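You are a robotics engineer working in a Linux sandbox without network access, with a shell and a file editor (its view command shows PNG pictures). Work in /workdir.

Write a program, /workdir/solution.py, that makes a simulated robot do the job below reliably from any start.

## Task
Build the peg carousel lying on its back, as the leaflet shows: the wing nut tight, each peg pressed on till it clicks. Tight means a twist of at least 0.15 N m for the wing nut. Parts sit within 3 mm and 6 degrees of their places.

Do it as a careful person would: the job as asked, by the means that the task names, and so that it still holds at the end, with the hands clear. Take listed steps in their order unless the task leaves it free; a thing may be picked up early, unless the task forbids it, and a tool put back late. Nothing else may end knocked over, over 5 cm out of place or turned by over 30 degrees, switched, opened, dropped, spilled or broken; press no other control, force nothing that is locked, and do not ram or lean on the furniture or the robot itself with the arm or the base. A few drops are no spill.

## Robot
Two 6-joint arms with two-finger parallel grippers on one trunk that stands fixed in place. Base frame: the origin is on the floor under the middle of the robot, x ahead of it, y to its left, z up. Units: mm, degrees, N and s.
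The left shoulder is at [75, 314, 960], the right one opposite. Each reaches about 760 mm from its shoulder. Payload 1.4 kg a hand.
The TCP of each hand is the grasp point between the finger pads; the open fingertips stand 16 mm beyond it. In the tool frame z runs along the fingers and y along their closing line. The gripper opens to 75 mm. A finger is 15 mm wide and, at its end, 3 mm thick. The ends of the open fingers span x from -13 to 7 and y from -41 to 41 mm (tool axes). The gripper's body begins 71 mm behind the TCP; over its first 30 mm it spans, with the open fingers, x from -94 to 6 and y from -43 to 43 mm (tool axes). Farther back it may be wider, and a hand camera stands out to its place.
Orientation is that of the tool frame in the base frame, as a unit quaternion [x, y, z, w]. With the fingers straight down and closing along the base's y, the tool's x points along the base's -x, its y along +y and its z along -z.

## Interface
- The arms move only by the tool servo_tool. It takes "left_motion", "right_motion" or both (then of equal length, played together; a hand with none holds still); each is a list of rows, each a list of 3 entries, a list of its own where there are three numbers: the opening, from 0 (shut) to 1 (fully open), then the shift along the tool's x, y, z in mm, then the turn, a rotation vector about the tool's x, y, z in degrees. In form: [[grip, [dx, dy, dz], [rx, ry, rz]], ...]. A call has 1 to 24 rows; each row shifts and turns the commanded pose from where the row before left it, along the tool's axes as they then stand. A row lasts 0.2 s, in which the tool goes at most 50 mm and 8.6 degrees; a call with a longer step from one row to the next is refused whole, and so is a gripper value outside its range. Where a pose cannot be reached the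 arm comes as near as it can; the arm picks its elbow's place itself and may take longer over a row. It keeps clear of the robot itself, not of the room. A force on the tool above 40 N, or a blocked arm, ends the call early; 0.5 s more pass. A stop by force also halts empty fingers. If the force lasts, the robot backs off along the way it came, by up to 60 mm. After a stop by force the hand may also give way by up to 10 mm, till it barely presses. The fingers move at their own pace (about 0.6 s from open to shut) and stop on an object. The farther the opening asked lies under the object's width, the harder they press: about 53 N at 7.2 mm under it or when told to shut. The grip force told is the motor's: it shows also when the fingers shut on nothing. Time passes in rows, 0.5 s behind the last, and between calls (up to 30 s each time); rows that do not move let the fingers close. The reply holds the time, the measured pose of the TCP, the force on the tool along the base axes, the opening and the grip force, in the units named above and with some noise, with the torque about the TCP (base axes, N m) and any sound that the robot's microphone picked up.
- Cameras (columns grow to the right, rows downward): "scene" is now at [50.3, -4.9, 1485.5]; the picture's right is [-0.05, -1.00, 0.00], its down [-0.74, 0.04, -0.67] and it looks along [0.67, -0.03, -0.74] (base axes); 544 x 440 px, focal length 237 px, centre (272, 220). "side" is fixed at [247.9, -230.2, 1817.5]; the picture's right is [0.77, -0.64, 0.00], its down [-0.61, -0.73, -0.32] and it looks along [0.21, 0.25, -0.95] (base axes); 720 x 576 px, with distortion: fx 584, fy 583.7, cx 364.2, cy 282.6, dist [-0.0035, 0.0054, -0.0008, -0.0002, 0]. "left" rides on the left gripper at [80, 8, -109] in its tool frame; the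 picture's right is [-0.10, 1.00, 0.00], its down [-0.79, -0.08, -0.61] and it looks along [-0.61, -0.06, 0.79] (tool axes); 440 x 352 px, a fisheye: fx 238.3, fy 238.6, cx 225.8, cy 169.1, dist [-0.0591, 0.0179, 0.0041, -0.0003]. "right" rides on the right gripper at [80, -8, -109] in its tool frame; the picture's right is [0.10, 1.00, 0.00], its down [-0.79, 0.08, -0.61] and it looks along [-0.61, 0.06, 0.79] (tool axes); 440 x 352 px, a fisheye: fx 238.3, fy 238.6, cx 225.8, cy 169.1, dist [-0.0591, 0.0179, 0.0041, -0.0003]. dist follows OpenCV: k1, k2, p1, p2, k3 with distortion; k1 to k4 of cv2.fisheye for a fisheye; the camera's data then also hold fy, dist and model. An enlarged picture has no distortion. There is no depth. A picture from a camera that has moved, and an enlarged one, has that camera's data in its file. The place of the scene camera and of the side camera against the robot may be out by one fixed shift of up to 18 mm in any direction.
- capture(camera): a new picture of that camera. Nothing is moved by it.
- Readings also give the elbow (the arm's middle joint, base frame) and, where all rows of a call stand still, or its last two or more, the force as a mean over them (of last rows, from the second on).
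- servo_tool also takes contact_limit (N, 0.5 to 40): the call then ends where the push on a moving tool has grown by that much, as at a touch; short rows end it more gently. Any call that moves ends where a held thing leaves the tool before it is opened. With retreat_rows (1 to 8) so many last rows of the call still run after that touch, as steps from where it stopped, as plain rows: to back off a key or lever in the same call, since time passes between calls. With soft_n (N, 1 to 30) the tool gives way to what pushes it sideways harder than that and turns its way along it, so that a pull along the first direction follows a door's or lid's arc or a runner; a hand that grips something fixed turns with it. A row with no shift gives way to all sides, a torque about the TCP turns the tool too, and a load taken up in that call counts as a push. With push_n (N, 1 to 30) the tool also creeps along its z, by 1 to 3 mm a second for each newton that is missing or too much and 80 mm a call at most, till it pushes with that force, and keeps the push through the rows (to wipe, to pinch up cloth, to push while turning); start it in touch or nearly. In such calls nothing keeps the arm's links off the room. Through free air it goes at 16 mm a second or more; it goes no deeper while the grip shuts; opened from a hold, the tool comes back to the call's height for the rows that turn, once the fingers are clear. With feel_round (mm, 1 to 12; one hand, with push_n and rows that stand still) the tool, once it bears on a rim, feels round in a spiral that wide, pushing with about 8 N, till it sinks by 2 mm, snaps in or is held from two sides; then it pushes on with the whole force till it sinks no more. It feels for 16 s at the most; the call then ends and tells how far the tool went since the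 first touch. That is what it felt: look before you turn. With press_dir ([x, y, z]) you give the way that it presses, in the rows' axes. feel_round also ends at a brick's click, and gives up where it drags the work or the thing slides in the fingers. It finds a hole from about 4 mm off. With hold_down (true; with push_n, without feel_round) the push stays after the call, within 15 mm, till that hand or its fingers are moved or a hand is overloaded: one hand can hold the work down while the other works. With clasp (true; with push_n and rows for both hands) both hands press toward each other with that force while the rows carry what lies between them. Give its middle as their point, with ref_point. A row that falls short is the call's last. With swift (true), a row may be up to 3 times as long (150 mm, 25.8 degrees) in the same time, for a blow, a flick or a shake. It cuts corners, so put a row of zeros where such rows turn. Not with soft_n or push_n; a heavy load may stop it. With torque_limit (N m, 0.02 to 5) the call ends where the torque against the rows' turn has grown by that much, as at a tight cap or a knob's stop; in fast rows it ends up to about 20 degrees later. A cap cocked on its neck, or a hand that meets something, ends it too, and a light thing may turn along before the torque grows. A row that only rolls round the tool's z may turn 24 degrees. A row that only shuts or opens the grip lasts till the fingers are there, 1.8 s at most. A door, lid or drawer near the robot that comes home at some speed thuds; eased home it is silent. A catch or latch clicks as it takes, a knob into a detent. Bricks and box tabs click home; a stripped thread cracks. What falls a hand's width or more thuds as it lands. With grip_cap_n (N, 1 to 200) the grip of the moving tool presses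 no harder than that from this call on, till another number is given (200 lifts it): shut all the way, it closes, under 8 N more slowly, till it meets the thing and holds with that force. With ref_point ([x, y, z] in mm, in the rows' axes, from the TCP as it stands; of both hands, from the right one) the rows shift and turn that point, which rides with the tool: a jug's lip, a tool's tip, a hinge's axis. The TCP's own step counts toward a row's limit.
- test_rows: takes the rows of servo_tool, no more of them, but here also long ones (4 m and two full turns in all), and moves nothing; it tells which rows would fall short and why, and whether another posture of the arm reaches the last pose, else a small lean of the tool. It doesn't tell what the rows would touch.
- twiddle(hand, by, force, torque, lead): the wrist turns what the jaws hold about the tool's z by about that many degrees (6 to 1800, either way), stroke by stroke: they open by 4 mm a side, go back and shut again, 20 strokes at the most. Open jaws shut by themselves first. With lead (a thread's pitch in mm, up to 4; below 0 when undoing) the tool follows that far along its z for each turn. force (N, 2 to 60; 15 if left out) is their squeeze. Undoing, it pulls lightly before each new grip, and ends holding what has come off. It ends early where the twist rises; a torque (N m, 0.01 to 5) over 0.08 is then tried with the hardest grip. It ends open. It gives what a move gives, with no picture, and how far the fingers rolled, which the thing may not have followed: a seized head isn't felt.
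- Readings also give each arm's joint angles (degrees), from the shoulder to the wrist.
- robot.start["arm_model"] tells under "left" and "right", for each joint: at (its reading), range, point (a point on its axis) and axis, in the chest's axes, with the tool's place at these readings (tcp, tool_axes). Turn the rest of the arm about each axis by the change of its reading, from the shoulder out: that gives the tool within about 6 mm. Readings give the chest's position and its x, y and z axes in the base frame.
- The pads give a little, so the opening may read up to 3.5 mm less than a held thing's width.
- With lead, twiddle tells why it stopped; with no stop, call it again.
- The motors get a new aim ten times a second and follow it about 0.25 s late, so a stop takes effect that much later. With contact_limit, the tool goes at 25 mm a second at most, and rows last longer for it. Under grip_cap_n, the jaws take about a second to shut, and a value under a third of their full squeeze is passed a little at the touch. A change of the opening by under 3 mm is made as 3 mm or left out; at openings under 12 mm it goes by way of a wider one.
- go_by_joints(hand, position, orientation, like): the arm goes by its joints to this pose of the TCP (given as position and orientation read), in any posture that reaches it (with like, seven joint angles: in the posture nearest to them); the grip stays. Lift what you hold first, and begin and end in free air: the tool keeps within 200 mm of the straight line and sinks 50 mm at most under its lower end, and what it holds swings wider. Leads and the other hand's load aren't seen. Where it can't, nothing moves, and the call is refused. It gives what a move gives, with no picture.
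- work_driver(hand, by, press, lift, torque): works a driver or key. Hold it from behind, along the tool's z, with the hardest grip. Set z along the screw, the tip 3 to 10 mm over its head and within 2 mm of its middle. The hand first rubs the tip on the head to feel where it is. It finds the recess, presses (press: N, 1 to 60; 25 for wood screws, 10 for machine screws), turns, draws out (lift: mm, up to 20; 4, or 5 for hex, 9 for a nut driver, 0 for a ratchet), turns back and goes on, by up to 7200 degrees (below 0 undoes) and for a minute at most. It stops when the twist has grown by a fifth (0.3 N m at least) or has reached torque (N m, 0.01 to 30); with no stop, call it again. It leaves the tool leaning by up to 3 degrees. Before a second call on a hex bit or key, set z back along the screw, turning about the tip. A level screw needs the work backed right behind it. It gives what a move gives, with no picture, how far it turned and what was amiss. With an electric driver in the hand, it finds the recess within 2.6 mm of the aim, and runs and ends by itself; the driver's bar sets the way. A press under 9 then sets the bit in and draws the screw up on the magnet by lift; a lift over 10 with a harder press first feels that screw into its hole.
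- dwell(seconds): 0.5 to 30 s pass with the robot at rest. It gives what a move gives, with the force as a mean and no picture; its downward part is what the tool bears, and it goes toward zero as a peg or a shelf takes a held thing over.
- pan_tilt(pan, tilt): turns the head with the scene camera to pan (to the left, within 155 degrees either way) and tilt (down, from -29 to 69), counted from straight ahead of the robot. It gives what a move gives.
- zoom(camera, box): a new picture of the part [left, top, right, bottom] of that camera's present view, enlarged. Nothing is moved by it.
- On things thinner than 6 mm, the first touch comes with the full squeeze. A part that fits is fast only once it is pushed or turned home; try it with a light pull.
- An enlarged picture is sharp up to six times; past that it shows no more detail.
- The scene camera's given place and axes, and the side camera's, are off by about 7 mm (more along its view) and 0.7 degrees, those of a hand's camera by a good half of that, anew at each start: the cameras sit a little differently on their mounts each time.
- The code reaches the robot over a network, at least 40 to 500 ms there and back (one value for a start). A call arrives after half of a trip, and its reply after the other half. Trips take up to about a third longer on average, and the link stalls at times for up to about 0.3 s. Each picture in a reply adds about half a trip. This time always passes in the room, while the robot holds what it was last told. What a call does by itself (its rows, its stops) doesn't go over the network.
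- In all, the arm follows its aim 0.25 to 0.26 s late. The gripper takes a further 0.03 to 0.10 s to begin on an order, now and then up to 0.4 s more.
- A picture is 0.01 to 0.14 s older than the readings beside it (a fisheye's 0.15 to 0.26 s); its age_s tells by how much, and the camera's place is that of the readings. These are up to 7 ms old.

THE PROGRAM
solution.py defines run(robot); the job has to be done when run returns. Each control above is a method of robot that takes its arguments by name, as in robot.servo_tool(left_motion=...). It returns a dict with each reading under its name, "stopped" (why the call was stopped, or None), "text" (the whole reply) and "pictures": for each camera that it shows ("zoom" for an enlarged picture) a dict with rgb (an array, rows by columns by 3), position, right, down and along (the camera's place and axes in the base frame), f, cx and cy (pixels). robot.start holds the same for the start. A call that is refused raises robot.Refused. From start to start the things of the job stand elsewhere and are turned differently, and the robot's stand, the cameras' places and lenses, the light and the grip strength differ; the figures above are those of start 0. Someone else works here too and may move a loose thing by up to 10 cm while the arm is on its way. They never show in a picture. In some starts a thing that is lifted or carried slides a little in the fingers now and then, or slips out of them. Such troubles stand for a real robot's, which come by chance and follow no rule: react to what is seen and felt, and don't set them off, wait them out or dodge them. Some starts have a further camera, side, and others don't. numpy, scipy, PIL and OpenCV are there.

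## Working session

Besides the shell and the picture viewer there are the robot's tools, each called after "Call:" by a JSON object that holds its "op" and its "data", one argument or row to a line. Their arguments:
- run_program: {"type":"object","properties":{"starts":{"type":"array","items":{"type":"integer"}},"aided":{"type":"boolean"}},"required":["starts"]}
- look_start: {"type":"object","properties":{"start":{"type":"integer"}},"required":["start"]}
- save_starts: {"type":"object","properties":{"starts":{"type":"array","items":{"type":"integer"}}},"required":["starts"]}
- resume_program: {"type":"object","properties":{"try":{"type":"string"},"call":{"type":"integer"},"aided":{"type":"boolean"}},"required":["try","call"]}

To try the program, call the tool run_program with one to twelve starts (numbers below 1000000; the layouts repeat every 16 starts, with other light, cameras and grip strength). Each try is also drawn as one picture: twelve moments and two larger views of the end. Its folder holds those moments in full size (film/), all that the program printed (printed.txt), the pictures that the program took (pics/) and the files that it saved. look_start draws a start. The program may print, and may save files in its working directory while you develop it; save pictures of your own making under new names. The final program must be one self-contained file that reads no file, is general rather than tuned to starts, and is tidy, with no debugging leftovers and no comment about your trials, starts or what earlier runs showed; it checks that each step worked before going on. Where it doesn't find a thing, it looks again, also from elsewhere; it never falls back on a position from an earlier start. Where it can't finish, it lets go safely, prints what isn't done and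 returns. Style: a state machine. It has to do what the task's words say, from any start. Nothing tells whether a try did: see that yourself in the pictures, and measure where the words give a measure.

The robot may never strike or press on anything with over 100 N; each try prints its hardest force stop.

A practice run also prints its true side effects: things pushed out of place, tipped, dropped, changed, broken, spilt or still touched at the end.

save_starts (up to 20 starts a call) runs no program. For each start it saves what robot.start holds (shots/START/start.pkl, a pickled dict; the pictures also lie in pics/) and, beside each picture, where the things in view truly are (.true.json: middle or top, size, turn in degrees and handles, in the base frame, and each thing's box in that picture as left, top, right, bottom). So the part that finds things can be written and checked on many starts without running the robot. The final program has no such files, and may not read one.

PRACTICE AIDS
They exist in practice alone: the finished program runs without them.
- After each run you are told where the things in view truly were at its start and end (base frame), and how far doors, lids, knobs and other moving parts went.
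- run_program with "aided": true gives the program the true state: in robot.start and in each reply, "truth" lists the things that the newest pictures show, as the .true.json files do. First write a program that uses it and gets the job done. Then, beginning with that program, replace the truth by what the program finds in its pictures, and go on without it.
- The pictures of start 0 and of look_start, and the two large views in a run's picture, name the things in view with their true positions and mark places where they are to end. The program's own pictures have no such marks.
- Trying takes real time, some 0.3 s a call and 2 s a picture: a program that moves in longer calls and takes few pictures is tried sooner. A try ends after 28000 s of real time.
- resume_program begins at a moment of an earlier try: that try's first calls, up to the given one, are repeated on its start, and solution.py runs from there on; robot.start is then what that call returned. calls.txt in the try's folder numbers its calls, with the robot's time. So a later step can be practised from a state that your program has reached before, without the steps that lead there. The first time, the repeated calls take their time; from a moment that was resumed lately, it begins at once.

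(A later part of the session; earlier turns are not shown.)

```bash
cd /workdir && cat src/g_find.py src/h_plan.py src/i_table.py
```

```text
# ---------------------------------------------------------------------------------------------
# Finding things in a picture without knowing where they are
# ---------------------------------------------------------------------------------------------
WORK_AREA = ((130.0, 720.0), (-620.0, 620.0))
TRAY_HALF = 133.0
CELL = 2.0


def plan_of(view, z, image):
    """A picture redrawn from above at height z: its values, where it has any, and the cells' places."""
    x, y = np.meshgrid(*(np.arange(low, high, CELL) for low, high in WORK_AREA), indexing="ij")
    places = np.dstack([x, y, np.full(x.shape, z)])
    pixels = view.project(places)
    steep = unit(view.camera[:3, 3] - places)[..., 2] > 0.6
    inside = view.contains(pixels, 2) & steep
    window = ndimage.find_objects(inside.astype(int))
    window = window[0] if window else (slice(0, 4), slice(0, 4))
    return view.sample(pixels[window], np.float32(image)), inside[window], places[window]


def peaks(score, least, spacing, most):
    score = score.copy()
    rows, columns = np.indices(score.shape)
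    for _ in range(most):
        best = np.unravel_index(score.argmax(), score.shape)
        if score[best] < least:
            return
        yield best
        score[np.hypot(rows - best[0], columns - best[1]) < spacing / CELL] = -np.inf


def find_rectangles(view, z, half, lighter, yaws, least, spacing, most):
    """Poses of rectangles at height z that are lighter, or else darker, than what is round them."""
    light, inside, places = plan_of(view, z, np.log(cv2.GaussianBlur(view.rgb.mean(2), (0, 0), 0.7) + 20))
    slopes = np.array(np.gradient(cv2.GaussianBlur(light, (0, 0), 0.8))) * inside
    slopes /= np.linalg.norm(slopes, axis=0) + 0.03
    reach = int(np.hypot(*half) / CELL) + 3
    offsets = np.dstack(np.mgrid[-reach:reach + 1, -reach:reach + 1]) * CELL
    scores = []
    for yaw in yaws:
        body = np.clip((half - np.abs(offsets @ about(2, yaw)[:2, :2])).min(2) / CELL + 0.5, 0, 1)
        outline = np.array(np.gradient(body))
        outline /= np.linalg.norm(outline, axis=0).sum() * (1 if lighter else -1)
        scores.append(sum(cv2.filter2D(np.float32(s), -1, np.float32(o), borderType=cv2.BORDER_CONSTANT)
                          for s, o in zip(slopes, outline)))
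    return [flat(*places[cell], yaws[np.argmax([s[cell] for s in scores])])
            for cell in peaks(np.max(scores, axis=0), least, spacing, most)]


def find_trays(view):
    return find_rectangles(view, TABLE_Z + 10, (TRAY_HALF, TRAY_HALF), False, np.arange(0, 90, 3), 0.2, 260, 2)


def find_table_edge(view):
    """How far ahead the light table top begins."""
    light, inside, places = plan_of(view, TABLE_Z, np.log(view.rgb.mean(2) + 20))
    middle = np.abs(places[0, :, 1]) < 160
    profile = np.median(light[:, middle], axis=1)
    level = np.percentile(profile[inside[:, middle].all(1) & (places[:, 0, 0] > 380)], 70)
    on_top = ndimage.binary_opening(ndimage.binary_closing(profile > level - 0.45, np.ones(2)), np.ones(30))
    return places[on_top.argmax(), 0, 0]


def colour_mask(view, colour):
    smooth = cv2.GaussianBlur(view.rgb, (0, 0), 0.8)
    lit = smooth[smooth.mean(2) >= np.median(smooth.mean(2))]
    smooth /= np.median(lit / (lit.mean(1, keepdims=True) + 1), axis=0)
    chroma = smooth - smooth.mean(2, keepdims=True)
    tint = chroma @ unit(CHROMA[colour])
    return (tint > 0.09 * (smooth.mean(2) + 40)) & (tint > 0.85 * np.linalg.norm(chroma, axis=2))


def seeds(view, shape):
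    """Places that look like this kind of part, each with the ways it may be turned."""
    if shape is ARM:
        bars = find_rectangles(view, TRAY_Z + ARM_TOP, (56.0, 7.0), True, np.arange(0, 180, 5), 0.2, 24, 9)
        return [(T[:3, 3], yaw_of(T) + np.array([0, 180])) for T in bars]
    size, least, most, yaws = {DISC: (12, 0.3, 4, [0]), NUT: (7, 0.2, 5, range(0, 180, 20)),
                               PEG: (10, 0.15, 9, range(0, 180, 30))}[shape]
    mask, inside, places = plan_of(view, TRAY_Z + shape.middle[2], colour_mask(view, shape.colour))
    density = np.subtract(*(cv2.GaussianBlur(mask, (0, 0), k * size / CELL) for k in (1, 3))) * inside
    tops = np.where(density >= ndimage.maximum_filter(density, 5), density, 0)
    return [(places[cell], yaws) for cell in peaks(tops, least, 2.5 * size, most)]


def spot_hub(view, shape):
    """The hub, found by its round plate, which the disc may cover, and its hook. None if it is not there."""
    teal, _, places = plan_of(view, TABLE_Z + 4, colour_mask(view, TEAL))
    plate = np.maximum(teal, plan_of(view, TABLE_Z + 4, colour_mask(view, YELLOW))[0])
    offsets = np.dstack(np.mgrid[-62:63, -62:63]) * CELL
    radius = np.linalg.norm(offsets, axis=2)

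    def contrast(image, inner, outer):
        kernel = np.float32(inner / inner.sum() - outer / outer.sum())
        return cv2.filter2D(image, -1, kernel, borderType=cv2.BORDER_CONSTANT)

    scores = []
    for yaw in range(0, 360, 5):
        wire = KDTree(apply(flat(0, 0, 0, yaw + HOOK_YAW), HOOK_WIRE)[:, :2]).query(offsets)[0]
        scores.append(contrast(teal, wire < 3, (6 < wire) & (wire < 11) & (radius > 48)))
    score = np.max(scores, axis=0) + contrast(plate, radius < 41, (47 < radius) & (radius < 60))
    for cell in peaks(score, 0.75, 30, 2):
        guess = flat(*places[cell][:2], TABLE_Z, 5 * np.argmax([s[cell] for s in scores]))
        fit = fit_shape(view, shape, guess, (8, 8, 3, 1.5, 1.5, 4), reaches=(8, 6, 4, 3, 2.5))
        trace("hub", score[cell], fit.share, fit.count, (inv(guess) @ fit.T)[:3, 3], rotvec(inv(guess) @ fit.T))  # dbg
        if fit.good(0.5):
            return upright(fit.T, TABLE_Z)
    return None


def spot(views, shape, wanted, floor_at, others=()):
    """The upright parts of one kind that the pictures show best, besides the `others`."""
    found = []
    for view, place, yaws in ((view, *seed) for view in views for seed in seeds(view, shape)):
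        sure = [fit for fit in found if fit.good(0.8)]
        if len(sure) >= wanted:
            break
        taken = [apply(T, shape.middle) for T in [fit.T for fit in sure] + [T for s, T in others if s is shape]]
        if any(np.linalg.norm((place - other)[:2]) < 20 for other in taken):
            continue
        guess = flat(place[0], place[1], floor_at(place), 0) @ pose(-shape.middle * (1, 1, 0))
        around = list(others) + [(shape, fit.T) for fit in sure]
        starts = search_shape(view, shape, guess, 14, yaws, others=around, keep=2)
        fits = [fit_shape(view, shape, T, (8, 8, 3, 1.5, 1.5, 20), around, NARROW) for T in starts]
        best = max(fits, key=lambda fit: fit.share, default=Fit(guess))
        if best.good(0.68) and all(np.linalg.norm((apply(best.T, shape.middle) - other)[:2]) > 14 for other in taken):
            found.append(best)
    chosen = []
    for fit in sorted(found, key=lambda fit: -fit.share):
        if all(np.linalg.norm(apply(fit.T, shape.middle) - apply(T, shape.middle)) > 14 for T in chosen):
            chosen.append(fit.T)
    trace("spot", shape.colour, sorted(round(float(fit.share), 2) for fit in found))  # dbg
    return chosen[:wanted]


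# ---------------------------------------------------------------------------------------------
# The leaflet's steps, and the choice of grasps
# ---------------------------------------------------------------------------------------------
def block_corners(low, high):
    return np.array(list(itertools.product(*zip(low, high))), float)


class Kind:
    """How one kind of part is handled.

    `pinch` is the point of the part that goes between the pads, `depth` how far beyond the TCP it
    lies then. `entry` is the part's height over its seat when it first touches the pin or stud;
    `lookout` higher, it does not hide that seat from the hand's camera."""

    def __init__(self, name, shape, side, pinch, depth, yaws, width, opening, period,
                 entry=0.0, tolerance=0.0, rest=0.0, lookout=25.0, play=(4, 1, 4, 1, 4, 1), focus=None,
                 sways=(0,), rolls=(0,), pitches=(0, 8, 12, 16, 19, 22, 25, 28, 34), easy_pitch=90):
        self.name, self.shape, self.side, self.width, self.opening = name, shape, side, width, opening
        self.period, self.entry, self.tolerance, self.rest, self.play = period, entry, tolerance, rest, play
        self.lookout, self.sways = lookout, sways
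        self.focus = block_corners(*focus) if focus else shape.around(pose(), 5)
        self.grasps = [[pose(pinch, tool_turn(yaw, pitch, r)) @ pose((0, 0, -depth)) for r in (roll, 0)]
                       + [0.1 * pitch + 1.5 * max(0, pitch - easy_pitch) + 0.3 * abs(roll)]
                       for yaw in yaws for pitch in pitches for roll in rolls]

    def variants(self, T):
        """The poses that are as good as this one."""
        return [T @ flat(0, 0, 0, yaw) for yaw in range(0, 360, self.period)]


ALL_ROUND = range(0, 360, 15)
HUBS = Kind("hub", HUB, "left", (0, 0, 32), 6.0, ALL_ROUND, 7.8, 36, 360, pitches=(0, 10, 20, 30, 38))
ARMS = Kind("arm", ARM, "left", (33, 0, 11), 10.0, [0], 13.8, 29, 360, PIN_TOP - ARM_UNDERSIDE, 0.9,
            focus=((-10, -10, 0), (60, 10, 20)), sways=(-3, 0, 3), rolls=(0, -6, 6, -12, 12, -18, 18))
DISCS = Kind("disc", DISC, "right", (0, 0, 5), 11.5, ALL_ROUND, 54.5, 75, 30, CENTRE_STUD_TOP - ARM_TOP, 1.8,
             lookout=70.0, play=(4, 4, 4, 3, 3, 1), pitches=(0, 8, 14, 18, 21, 24, 27, 30))
NUTS = Kind("wing nut", NUT, "right", (0, 0, 16), 9.0, (90, 270), 42.0, 68, 30,
            CENTRE_STUD_TOP - ARM_TOP - DISC_TOP, 1.0, 7.0, play=(1, 4, 4, 4, 2, 6), sways=range(0, 180, 15),
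            pitches=(10, 14, 18, 20, 22, 24, 27, 30))
WINGS = Kind("wing nut", NUT, "right", (0, 0, 16), 9.0, (90, 270), 42.0, 75, 180, pitches=(15, 10, 20, 5, 25, 0, 32))
PEGS = Kind("peg", PEG, "right", (0, 0, 52), 4.0, (0, 180), 12.2, 44, 180, ARM_STUD_TOP - ARM_TOP, 1.1, 7.0,
            lookout=40.0, focus=((-14, -12, -8), (14, 12, 62)), rolls=(0, -6, 6, -12, 12), easy_pitch=16)


class Step:
    """One part's place in the carousel, in the hub's frame, and the step whose part carries it."""

    def __init__(self, kind, seat, carrier=None):
        self.kind, self.seat, self.place, self.carrier = kind, seat, seat, carrier
        self.done, self.tries = False, 0


def leaflet_steps():
    arms = [Step(ARMS, flat(0, 0, 0, slot) @ pose((PIN_RADIUS, 0, 0))) for slot in SLOT_ORDER]
    middle = [Step(DISCS, pose((0, 0, ARM_TOP))), Step(NUTS, pose((0, 0, ARM_TOP + DISC_TOP)))]
    return arms + middle + [Step(PEGS, arm.seat @ pose((ARM_STUD, 0, ARM_TOP)), arm) for arm in arms]


def block(low, high):
    return Solid(block_corners(low, high), HIDDEN, spacing=16)


HAND_BODY = [block((-94, -58, -105), (8, 58, -59)), block((-82, -38, -200), (-6, 38, -105)),
             block((66, -24, -136), (104, 24, -98)), block((-6, -16, -132), (70, 16, -112))]
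BARE_FINGERS = {side: finger_shape(side, HIDDEN) for side in (-1, 1)}
HAND_POINTS = np.vstack([solid.edges[:, 0] for solid in HAND_BODY] + [OPEN_FINGERS.outline])
TRUNK_FRONT, TRUNK_TOP = 165.0, 863.0
PEG_PRESS, SCREW_PRESS = 26.0, 24.0


def trunk_gap(T):
    """How far the hand stays from the robot's trunk. The robot follows no aim that lies inside it."""
    points = apply(T, HAND_POINTS)
    return np.maximum(points[:, 0] - TRUNK_FRONT, points[:, 2] - TRUNK_TOP).min()


def obstacles(things):
    return np.vstack([np.zeros((0, 3))] + [apply(T, shape.outline) for shape, T in things])


def clearance(T, opening, points):
    """About how far the hand at this pose stays from the points and, but for its fingers, the trays."""
    local = apply(inv(T), points)
    local = local[np.linalg.norm(local - (0, 0, -70), axis=1) < 180]
    gaps = [apply(T, solid.corners)[:, 2].min() - TABLE_Z - 13 for solid in HAND_BODY]
    for solids, y in [(HAND_BODY, 0)] + [(BARE_FINGERS[side], side * opening / 2) for side in (-1, 1)]:
        gaps += [((local - (0, y, 0)) @ solid.planes[:, :3].T + solid.planes[:, 3]).max(1).min(initial=99)
                 for solid in solids]
    return min(gaps)


def strain(hand, T, opening=0.0, points=None):
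    """0 for an easy pose, more for one near the arm's limits or near other things, inf for no pose."""
    margin = hand.chain.margin(T)
    if margin < 6:
        return np.inf
    gap = min(trunk_gap(T) - 8, 20 if points is None else clearance(T, opening, points))
    stretch = max(0, 30 - hand.chain.inverse(T)[2])
    return np.inf if gap < 2 else 0.3 * max(0, 22 - margin) + 0.4 * stretch + 0.6 * max(0, 10 - gap)


def seat_strain(hand, kind, T, points=None):
    """The strain at a seat. A peg needs reach to spare, and room for the aim of its press."""
    cost = strain(hand, T, kind.width + 12, points)
    if kind is PEGS and np.isfinite(cost):
        cost += 0.4 * max(0, 35 - hand.chain.inverse(T)[2])
        cost += 0.8 * max(0, 14 - trunk_gap(hand.pressing(T, (0, 0, 50), PEG_PRESS)))
    return cost


def choose_grasp(hand, kind, part, seats, points, seat_points, failed):
    """The easiest way to take a part and put it in one of the seats: cost, grasp, pose in the hand."""
    best = (np.inf, None, None)
    for grasp, square, cost in sorted(kind.grasps, key=lambda option: option[2]):
        cost += 4 * sum(np.abs(rotvec(inv(grasp) @ other)).max() < 7 for other in failed)
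        if cost < best[0] and np.isfinite(strain(hand, part @ grasp)):
            cost += strain(hand, part @ grasp, kind.opening, points)
            if cost < best[0]:
                cost += min(seat_strain(hand, kind, seat @ square, seat_points) for seat in seats)
                best = min(best, (cost, grasp, inv(square)), key=lambda option: option[0])
    return best


def seat_cost(hand, kind, seat, held=None):
    """How hard it is for a hand to bring a part to this seat, with any grasp or the one it has."""
    if held is not None:
        return min(seat_strain(hand, kind, variant @ inv(held)) for variant in kind.variants(seat))
    best = np.inf
    for grasp, square, cost in kind.grasps:
        if cost < best and np.array_equal(grasp, square):
            best = min(best, cost + seat_strain(hand, kind, seat @ square))
    return best


def hub_way(start, site, turn, count):
    return [flat(*(start[:3, 3] + share * (site - start[:3, 3])), yaw_of(start) + share * turn)
            for share in np.linspace(0, 1, count)]


def overhang(hub, arms, edge):
    """How far the feet of these arms come too near to the table's edge."""
    return max([0.0] + [edge + 8 - apply(hub @ arm.seat, (ARM_STUD, 0, 0))[0] for arm in arms])


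def step_cost(hand, table, hub, step, held=None):
    """How hard a step is with the hub at this pose. A peg needs the table under its arm's foot."""
    if step.carrier and overhang(hub, [step.carrier], table.edge):
        return np.inf
    return seat_cost(hand, step.kind, hub @ step.seat, held)


def choose_shift(worker, movers, table, site):
    """Which hand takes the hub, how, and by how much it turns it so that the next seats are in reach.

    It is taken by its stud, or by the nut once that is on, and then only turned the way that tightens."""
    steps = table.pending(table.pending()[0].kind)
    kind, handle = table.handle()
    arms = [step for step in table.steps if step.kind is ARMS]
    mounted = [step for step in arms if step.done]
    points = obstacles(table.strewn() + [thing for thing in table.built() if thing[0] is PEG])
    options = []
    for turn in range(-180, 181, 5) if kind is HUBS else range(-180 * table.tight, 1, 5):
        way = hub_way(table.hub, site, turn, 12)
        costs = [step_cost(worker, table, way[-1], step) for step in steps[:4 if steps[0] in arms else 6]]
        cost = np.minimum(costs, 12).sum() + 10 * (min(costs if steps[0].carrier else costs[:1]) > 5) + abs(turn) / 200
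        if mounted and kind is HUBS:
            swept = max(overhang(hub, mounted, table.edge) for hub in way[2:])
            cost += abs(turn) / 100 + overhang(way[-1], arms, table.edge) + swept
        options.append((cost, turn))
    best = (np.inf, None, None, None)
    for cost, turn in sorted(options):
        way = hub_way(table.hub, site, turn, 5 if mounted else 2)
        for hand, (grasp, _, extra) in itertools.product(movers, kind.grasps):
            total = cost + extra + (hand is not worker)
            for hub, near in [(hub, None) for hub in way] + [(way[0], points)]:
                if total < best[0]:
                    total += strain(hand, hub @ handle @ grasp, kind.opening, near) / 2
            best = min(best, (total, hand, grasp, turn), key=lambda option: option[0])
    if best[1] is None:
        raise Trouble("the hub is out of reach")
    return best[1:]


def choose_stroke(hands, place):
    """The hand and grasp that can turn the nut by half a turn, and the nut's yaw at the end of such a stroke."""
    def margin(hand, T):
        return min(hand.chain.margin(T), trunk_gap(hand.pressing(T, (0, 0, 25), SCREW_PRESS)) - 16)

    best = (3.0, None, None, None)
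    for hand, (rank, (grasp, _, _)) in itertools.product(hands, enumerate(WINGS.grasps[:len(WINGS.grasps) // 2])):
        margins = [margin(hand, flat(*place, yaw) @ grasp) for yaw in range(0, 360, 10)]
        worst = ndimage.minimum_filter1d(margins, 21, mode="wrap")
        merit = min(worst.max(), 14) - 0.5 * rank + 2 * (hand.side == WINGS.side)
        if worst.max() > 4:
            best = max(best, (merit, hand, grasp, 10 * worst.argmax() - 90), key=lambda option: option[0])
    return best[1:]


def tray_gap(trays, places):
    """How far places lie outside the nearest tray; below zero on a tray."""
    gaps = [np.full(np.shape(places)[:-1], 999.0)]
    for tray in trays:
        out = np.abs(apply(inv(tray), places)[..., :2]) - TRAY_HALF
        gaps.append(np.linalg.norm(np.maximum(out, 0), axis=-1) + np.minimum(out.max(-1), 0))
    return np.min(gaps, axis=0)


def site_costs(hands, table, places):
    """How ill places suit the hub: it needs room for the whole carousel, near to the arms that work on it."""
    room = tray_gap(table.trays, places)
    for shape, T in table.strewn():
        if table.floor_at(T[:3, 3]) == TABLE_Z:
            room = np.minimum(room, np.linalg.norm(places[:, None, :2] - apply(T, shape.box)[:, :2], axis=2).min(1) - 5)
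    reach = np.max([np.linalg.norm((places - hand.chain.base)[:, :2], axis=1) for hand in hands], axis=0)
    inset = places[:, 0] - table.edge
    return (reach / 10 + np.maximum(0, reach - 440) ** 2 / 50 + 1.0 * np.maximum(0, 350 - places[:, 0])
            + 1.5 * np.maximum(0, 138 - inset) + 20 * np.maximum(0, 112 - inset)
            + 0.6 * np.maximum(0, 168 - room) + 8 * np.maximum(0, 145 - room))


def choose_site(hands, table):
    """The best place for the hub, and how much worse its present place is."""
    places = np.array([(x, y, TABLE_Z) for x in range(300, 600, 3) for y in range(-261, 262, 3)] + [table.hub[:3, 3]])
    costs = site_costs(hands, table, places)
    return places[costs.argmin()], costs[-1] - costs.min()
# ---------------------------------------------------------------------------------------------
# What is known of the things on the table
# ---------------------------------------------------------------------------------------------
MOST_HEAD_ERROR = 36.0


class Part:
    def __init__(self, kind, T):
        self.kind, self.T = kind, T


class Table:
    def __init__(self, robot):
        self.robot = robot
        self.steps = leaflet_steps()
        self.hub, self.loose, self.trays, self.edge = None, [], [], None
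        self.head_error, self.head_errors = np.zeros(3), []
        self.nut = next(step for step in self.steps if step.kind is NUTS)
        self.tight, self.unseen, self.lens = False, [], None

    def pending(self, kind=None):
        return [step for step in self.steps if not step.done and kind in (None, step.kind)]

    def riders(self, but=None):
        return [(step.kind.shape, step.place) for step in self.steps if step.done and step is not but]

    def carousel(self):
        return Loaded(HUB, self.riders())

    def built(self, but=None):
        return [(HUB, self.hub)] + [(shape, self.hub @ T) for shape, T in self.riders(but)]

    def strewn(self, but=None):
        return [(part.kind.shape, part.T) for part in self.loose if part is not but]

    def handle(self):
        """What the hub is held by to move it, and where on the hub that is."""
        return (WINGS, self.nut.place) if self.nut.done else (HUBS, pose())

    def floor_at(self, place):
        return TRAY_Z if tray_gap(self.trays, place) < 0 else TABLE_Z

    def picture(self, xs, ys):
        """An enlarged picture of a part of the table, from the head."""
        corners = np.array(list(itertools.product(xs, ys, (TABLE_Z, TABLE_Z + 60)))) - self.head_error
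        box = zoom_box(self.lens, apply(inv(View(self.lens).camera), corners))
        view = View(self.robot.zoom(camera="scene", box=box)["pictures"]["zoom"])
        view.camera = shifted(view.camera, self.head_error)
        return view

    def survey(self, in_hand, close_views=()):
        """Finds the things in the head's pictures and any others. Tells whether the next step has what it needs."""
        self.robot.pan_tilt(pan=0, tilt=58)
        self.lens = self.robot.capture(camera="scene")["pictures"]["scene"]
        whole = self.picture((120, 720), (-540, 540))
        middle, left, right = (self.picture((230, 690), ys) for ys in ((-210, 210), (90, 500), (-500, -90)))
        self.trays, self.edge = find_trays(whole), find_table_edge(whole)
        hubs = (spot_hub(view, self.carousel()) for view in (middle, left, right, *close_views))
        self.hub, self.loose = next((hub for hub in hubs if hub is not None), None), []
        if self.hub is None:
            return False
        self.check_seats(in_hand)
        for kind in (PEGS, DISCS, NUTS, ARMS):
            views = ([left, middle, right] if kind is ARMS else [right, middle, left]) + list(close_views)
            wanted = len(self.pending(kind)) - (kind is in_hand)
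            unseen = [step for step in self.unseen if step.kind is kind]
            found = spot(views, kind.shape, wanted + len(unseen), self.floor_at, self.built() + self.strewn())
            self.loose += [Part(kind, upright(T, self.floor_at(apply(T, kind.shape.middle)))) for T in found]
            for step in unseen[:max(0, len(found) - wanted)]:
                step.done = False
        self.tight &= self.nut.done
        for view in (middle, left, right):  # dbg
            show(view, self.built() + self.strewn(), "survey", index=True)  # dbg
        for view in close_views:  # dbg
            show(view, self.built() + self.strewn(), "close", index=True)  # dbg
        return all(step.kind in [in_hand] + [part.kind for part in self.loose] for step in self.pending()[:1])

    def check_seats(self, in_hand):
        """Notes mounted parts that are not to be seen, and a part that has fallen into its seat."""
        view = self.picture(*(self.hub[:2, 3, None] + (-140, 140)))
        hub = fit_shape(view, self.carousel(), self.hub, (4, 4, 5, 1, 1, 2), reaches=(10,) + NARROW).T

        def seated(step):
            others = [(Loaded(HUB, self.riders(step)), hub)]
            starts = [hub @ step.place @ flat(0, 0, 0, yaw) for yaw in step.kind.sways]
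            return max(fit_shape(view, step.kind.shape, T, (2, 2, 1.5, 0.5, 0.5, 3), others, NARROW).merit()
                       for T in starts)

        self.unseen = [step for step in self.steps if step.done and seated(step) < 0.45]
        trace("seated", [(int(step.done), round(seated(step), 2)) for step in self.steps])  # dbg
        show(view, [(self.carousel(), hub)], "seats")  # dbg
        for step in self.pending()[:1]:
            step.done = step.kind not in (PEGS, in_hand) and seated(step) > 0.65

    def correct(self, by):
        """Takes in how far from the head's sighting a hand has found a thing, and shifts the rest to match."""
        error = (self.head_error + by) * (1, 1, 0)
        if np.linalg.norm(error) < MOST_HEAD_ERROR:
            self.head_errors.append(error)
            change = np.median(self.head_errors[-3:], axis=0) - self.head_error
            self.head_error, self.edge = self.head_error + change, self.edge + change[0]
            self.trays = [shifted(tray, change) for tray in self.trays]
            for part in self.loose:
                part.T = shifted(part.T, change)
```

```bash
cd /workdir && sed -n 1,280p src/j_job.py
```

```text
# ---------------------------------------------------------------------------------------------
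# The state machine: each state is a method that returns the next one
# ---------------------------------------------------------------------------------------------
MOST_TROUBLES, MOST_SHIFTS, MOST_STROKES, MOST_STATES = 4, 5, 30, 600
HOVER = 4.5
PEG_PRESSES, MOST_LEAD = (8, 13, 17, 20, 23, 26, 29, 32), 140.0
SEARCH_PLACES = np.array([(370, 330), (540, 330), (540, 110), (370, 110)])
TIGHT_TWIST, OVER_WINGS, MOST_CREEP = 0.23, 22.0, 15.0


def backed_off(T, by):
    return T @ pose((0, 0, -by))


class Job:
    def __init__(self, robot):
        self.robot, self.table = robot, Table(robot)
        self.hands = {side: Hand(robot, side) for side in ("left", "right")}
        self.hand = self.hands["left"]
        self.task = self.step = self.part = self.held = self.base = self.turn = None
        self.stroke = self.home = self.located = None
        self.arm_height, self.touch = TABLE_Z, 0.0
        self.troubles = self.shifts = self.strokes = 0
        self.twists, self.failed = [0.1], []

    def run(self, state=None):
        state = state or self.survey
        for _ in range(MOST_STATES):
            trace("STATE", state.__name__)  # dbg
            checkpoint(self, state)  # dbg
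            try:
                state = state()
            except (Trouble, self.robot.Refused) as trouble:
                print(f"{state.__name__}: {trouble}")
                trace("TROUBLE", trouble)  # dbg
                self.troubles += 1
                state = self.recover if self.troubles < MOST_TROUBLES + 3 else None
            if state is None:
                break
        undone = [step.kind.name for step in self.table.steps if not step.done or step in self.table.unseen]
        undone += ["tightening the wing nut"] * (not self.table.tight)
        print("Not done: " + ", ".join(undone) if undone else "The carousel is built.")

    # ----- helpers ---------------------------------------------------------------------------
    @property
    def height(self):
        """A height at which the hand in use, and what it holds, passes over everything."""
        return 850.0 if self.hand.side == "left" and self.table.pending(ARMS) else 905.0

    def site(self):
        return choose_site(self.hands.values() if not self.table.tight else [self.hands[PEGS.side]], self.table)

    def in_hand(self):
        return [(self.step.kind.shape, self.hand.tool @ self.held)] if self.part else []

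    def sight(self, shape, guess, radius, others=(), turns=(0,), level=True):
        """Finds an upright thing with the camera of the hand in use."""
        others, fit = list(others) + self.in_hand(), Fit(guess)
        for radius in (radius, radius + 18):
            if not fit.good(0.5):
                view = self.hand.look(shape.around(guess, radius + 8))
                fit = find_shape(view, shape, guess, radius, others, turns)
                if radius > 25 and fit.good(0.4):
                    view = self.hand.look(shape.around(fit.T, 8))
                    fit = find_shape(view, shape, fit.T, 4, others)
        show(view, [(shape, fit.T)], f"sight {fit.share:.2f}", others)  # dbg
        if not fit.good(0.5):
            raise Trouble("a part is not where it was seen before")
        T = upright(self.hand.level_by(fit, guess[2, 3]), guess[2, 3]) if level else upright(fit.T, fit.T[2, 3])
        trace("sight", fit.share, fit.count, "raw", (fit.T - guess)[:3, 3], "now", (T - guess)[:2, 3], wrap(yaw_of(T) - yaw_of(guess)), "zero", self.hand.chain.zero)  # dbg
        return T

    def sight_hub(self, radius, turns=(-6, 0, 6)):
        table = self.table
        table.hub = self.sight(table.carousel(), table.hub, radius, turns=turns)

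    def sight_nut(self, turns):
        table = self.table
        nut = self.sight(NUT, table.hub @ table.nut.place, 9, turns=turns, level=False)
        table.hub = flat(*nut[:2, 3], TABLE_Z, yaw_of(table.hub))
        table.nut.place = inv(table.hub) @ nut
        return nut

    def close_in(self, kind, grasp):
        """From just short of a grasp, goes in and grips."""
        hand = self.hand
        hand.move(hand.line(backed_off(grasp, 15)), pace=0.2)
        hand.steer(backed_off(grasp, 15), 2.0)
        hand.move(hand.line(grasp), pace=0.12)
        self.take(kind, grasp)

    def take(self, kind, grasp):
        hand = self.hand
        hand.steer(grasp, 1.2)
        trace("grasp error", (inv(grasp) @ hand.tool)[:3, 3], rotvec(inv(grasp) @ hand.tool))  # dbg
        hand.grip(0)
        trace("width", hand.width)  # dbg
        if not -4.5 < hand.width - kind.width < 2.5:
            raise Trouble(f"the fingers have missed the {kind.name}")

    def let_go(self, opening, back=30.0):
        hand = self.hand
        hand.relax()
        hand.grip(opening)
        self.held = self.part = None
        hand.clicked = False
        if back:
            hand.move(hand.line(shifted(hand.tool, back * UP)), pace=0.2)

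    @property
    def seat(self):
        carrier = self.step.carrier
        return self.base @ (inv(carrier.seat) if carrier else pose()) @ self.step.seat @ self.turn

    def measure_held(self, slack):
        """Finds the held part in a close picture."""
        hand, kind = self.hand, self.step.kind
        part, others = hand.tool @ self.held, self.table.built()
        view = hand.look(apply(part, kind.focus))
        fit = fit_shape(view, kind.shape, part, slack, others, reaches=(20, 12, 8, 5, 3, 2.5))
        show(view, [(kind.shape, fit.T)], f"held {fit.share:.2f}", others)  # dbg
        if not fit.good(0.4, 25):
            raise Trouble(f"the {kind.name} is not to be seen in the fingers")
        trace("held", fit.share, fit.count, (inv(part) @ fit.T)[:3, 3], rotvec(inv(part) @ fit.T))  # dbg
        self.held = inv(hand.tool) @ fit.T

    def measure_hub(self, first):
        table, hand, others = self.table, self.hand, self.in_hand()
        if first:
            view = hand.look(HUB.around(table.hub, 24))
            fit = find_shape(view, table.carousel(), table.hub, 22, others, (-4, 0, 4), (10, 10, 3, 1, 1, 6))
            show(view, [(table.carousel(), fit.T)], f"first {fit.share:.2f}", others)  # dbg
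            table.hub = fit.T
        view = hand.look(HUB.around(table.hub, 6))
        slack = (8, 8, 8, 3, 3, 6) if first else (6, 6, 3, 1, 1, 4)
        fit = find_shape(view, table.carousel(), table.hub, 4, others, (-4, 0, 4), slack)
        show(view, [(table.carousel(), fit.T)], f"hub {fit.share:.2f}", others)  # dbg
        trace("hub fit", fit.share, fit.count)  # dbg
        if not fit.good(0.38):
            raise Trouble("the hub is not where it was seen before")
        self.base = table.hub = hand.level_by(fit, TABLE_Z) if first else fit.T

    def measure_arm(self, first):
        """Finds the arm that is to carry the peg. Its height is not taken from the picture, and its
        lengthwise place only at first, since a peg close over it may hide its end."""
        table, arm = self.table, self.step.carrier
        others = self.in_hand() + table.built(arm)
        guess = upright(table.hub @ arm.place, self.arm_height)
        view = self.hand.look(apply(guess, ring(36, ARM_TOP, (ARM_STUD - 16, 0))))
        starts = itertools.product((0, -4, 4), (0, -3, 3, -6, 6)) if first else [(0, 0), (0, -2), (0, 2)]
        slack = (2 if first else 0.2, 2, 0.1, 0.1, 0.1, 2)
        fits = [fit_shape(view, ARM, guess @ flat(along, 0, 0, swing), slack, others, (12, 8, 5, 3, 2.5))
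                for along, swing in starts]
        fit = max(fits, key=lambda fit: fit.count * (2 * fit.share - 1))
        show(view, [(ARM, fit.T)], f"arm {fit.share:.2f}", others)  # dbg
        trace("arm fit", fit.share, fit.count, (inv(guess @ pose((96, 0, 17))) @ fit.T @ pose((96, 0, 17)))[:2, 3], yaw_of(inv(guess) @ fit.T))  # dbg
        if not fit.good(0.5, 30):
            raise Trouble("an arm is not where it was seen before")
        self.take_arm(fit.T)

    def take_arm(self, T):
        """Takes in the pose of the peg's arm, which has some play in its slot."""
        table, arm = self.table, self.step.carrier
        self.base = upright(T, self.arm_height)
        arm.place = arm.seat @ flat(0, 0, 0, np.clip(yaw_of(inv(table.hub @ arm.seat) @ T), -5, 5))
        self.step.place = arm.place @ inv(arm.seat) @ self.step.seat
        table.hub = upright(T @ inv(arm.place), TABLE_Z)

    def feel_arm(self, rise):
        """Takes in that touch has found the arm this much higher than it was thought."""
        self.arm_height = np.clip(self.arm_height + np.clip(rise, -3.5, 3.5), TABLE_Z - 5, TABLE_Z + 4)
        trace("feel", rise, "arm height", self.arm_height)  # dbg

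    @property
    def offset(self):
        """The held part's pose from its seat."""
        return inv(self.seat) @ self.hand.tool @ self.held

    def measure(self, first=False, down=False):
        """Finds the held part and what it goes onto, unless it is down on an arm, which it then hides."""
        kind = self.step.kind
        self.measure_held(kind.play if first else np.minimum(kind.play, 1.0))
        if not self.step.carrier:
            self.measure_hub(first)
        elif not down:
            self.measure_arm(first)
        trace("measure off", self.offset[:3, 3], rotvec(self.offset), "base", self.base[2, 3], np.degrees(self.base[:2, 2]), true_offset(self), "zero", self.hand.chain.zero)  # dbg

    def landing(self, height):
        """The turn of the shoulder alone that brings the part to this height over its seat, and its pose then."""
        hand = self.hand
        turns = np.arange(-5, 8, 0.05)
        poses = [inv(self.seat) @ hand.chain.forward(hand.joints + turn * SHOULDER) @ self.held
                 for turn in turns]
        best = int(np.argmin([abs(T[2, 3] - height) for T in poses]))
        return turns[best], poses[best]

    # ----- states ----------------------------------------------------------------------------
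    def survey(self):
        """With both hands aside, finds everything with the head's camera."""
        for hand in self.hands.values():
            hand.park(905.0)
            if hand.opening and not hand.mount_known:
                hand.find_fingers()
        self.located = None
        return self.plan if self.table.survey(self.part and self.part.kind) else self.search

    def search(self):
        """Looks for what the head has not found with the hands' cameras, from over the table."""
        views = []
        for hand in self.hands.values():
            for x, y in SEARCH_PLACES * (1, np.sign(hand.chain.base[1])):
                over = pose((x, y, TABLE_Z), tool_turn(0, 15))
                hand.move(hand.route(hand.chain.within_reach(backed_off(over, 185)), 905.0))
                views.append(hand.look(ring(140, TABLE_Z, (x, y))))
            hand.park(905.0)
        if not self.table.survey(self.part and self.part.kind, views):
            raise Trouble("the hub or the next part is nowhere to be seen standing")
        return self.plan

    def plan(self):
        """Chooses the next task and the hand for it."""
        table = self.table
        if table.nut.done and not table.tight:
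            self.step, self.task = table.nut, self.reach_nut
            hand = choose_stroke(self.hands.values(), (table.hub @ table.nut.place)[:3, 3])[0]
            if hand is None:
                worker = self.hands[NUTS.side]
                hand, self.task = choose_shift(worker, self.hands.values(), table, self.site()[0])[0], self.shift_hub
        elif table.pending():
            kind = table.pending()[0].kind
            hand, self.task = self.hands[kind.side], self.fetch
            options = table.pending(kind) if kind is PEGS else table.pending()[:1]
            held = self.held if self.part and self.part.kind is kind else None
            costs = [step_cost(hand, table, table.hub, step, held) for step in options]
            self.step = options[int(np.argmin(costs))]
            site, loss = self.site()
            trace("plan", kind.name, np.array(costs), table.hub[:2, 3], yaw_of(table.hub), "site", site[:2], loss, "edge", table.edge)  # dbg
            patience = self.shifts + bool(self.part)
            ill_placed = kind in (ARMS, DISCS) and loss > (60 if table.riders() else 12) + 20 * patience
            if (ill_placed and apart(pose(site), table.hub) > 10) or min(costs) > 6 + 4 * patience:
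                hand, self.task = choose_shift(hand, self.hands.values(), table, site)[0], self.shift_hub
            elif held is not None:
                self.task = self.carry
        else:
            return self.inspect
        if self.part and self.task != self.carry:
            hand, self.task = self.hand, self.put_back
        if hand is not self.hand:
            self.hand.park(905.0)
            self.hand = hand
        return self.task if self.located is hand else self.locate

    def locate(self):
        """Finds the hub with the hand's own camera, which ties the head's view to that hand."""
        table, hand, before = self.table, self.hand, self.table.hub
        poses = [pose(before[:3, 3], tool_turn(yaw, pitch)) @ pose((-15, 0, 0)) for yaw in ALL_ROUND for pitch in (0, 12, 24, 36)]
        poses = [backed_off(T, (T[2, 3] - self.height) / T[2, 2]) for T in poses]
        hand.move(hand.route(min(poses, key=lambda T: strain(hand, T) + angle_between(-UP, T[:3, 2]) / 10
                                 + abs(hand.chain.inverse(T)[5]) / 50), self.height))
        hand.reset_aim()
        self.sight_hub(48)
        if self.located is not hand:
            table.head_errors.clear()
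            table.correct((table.hub - before)[:3, 3])
        if table.nut.done and not self.part:
            self.sight_nut(NUTS.sways)
        self.located = hand
        return self.task if apart(before, table.hub) < 25 else self.plan

    def shift_hub(self):
        """Puts the hub where there is room, turned so that the next seats can be reached."""
        table, hand = self.table, self.hand
        self.shifts += 1
        if self.shifts > MOST_SHIFTS:
            raise Trouble("the hub will not stay within reach")
        kind, site = table.handle()[0], self.site()[0]
        grasp, turn = choose_shift(self.hands[self.step.kind.side], [hand], table, site)[1:]
        target = flat(*site, yaw_of(table.hub) + turn)
        trace("shift", hand.side, table.hub[:2, 3], yaw_of(table.hub), "to", target[:2, 3], yaw_of(target), "grasp", rotvec(grasp @ pose(turn=tool_turn(0).T)))  # dbg
```

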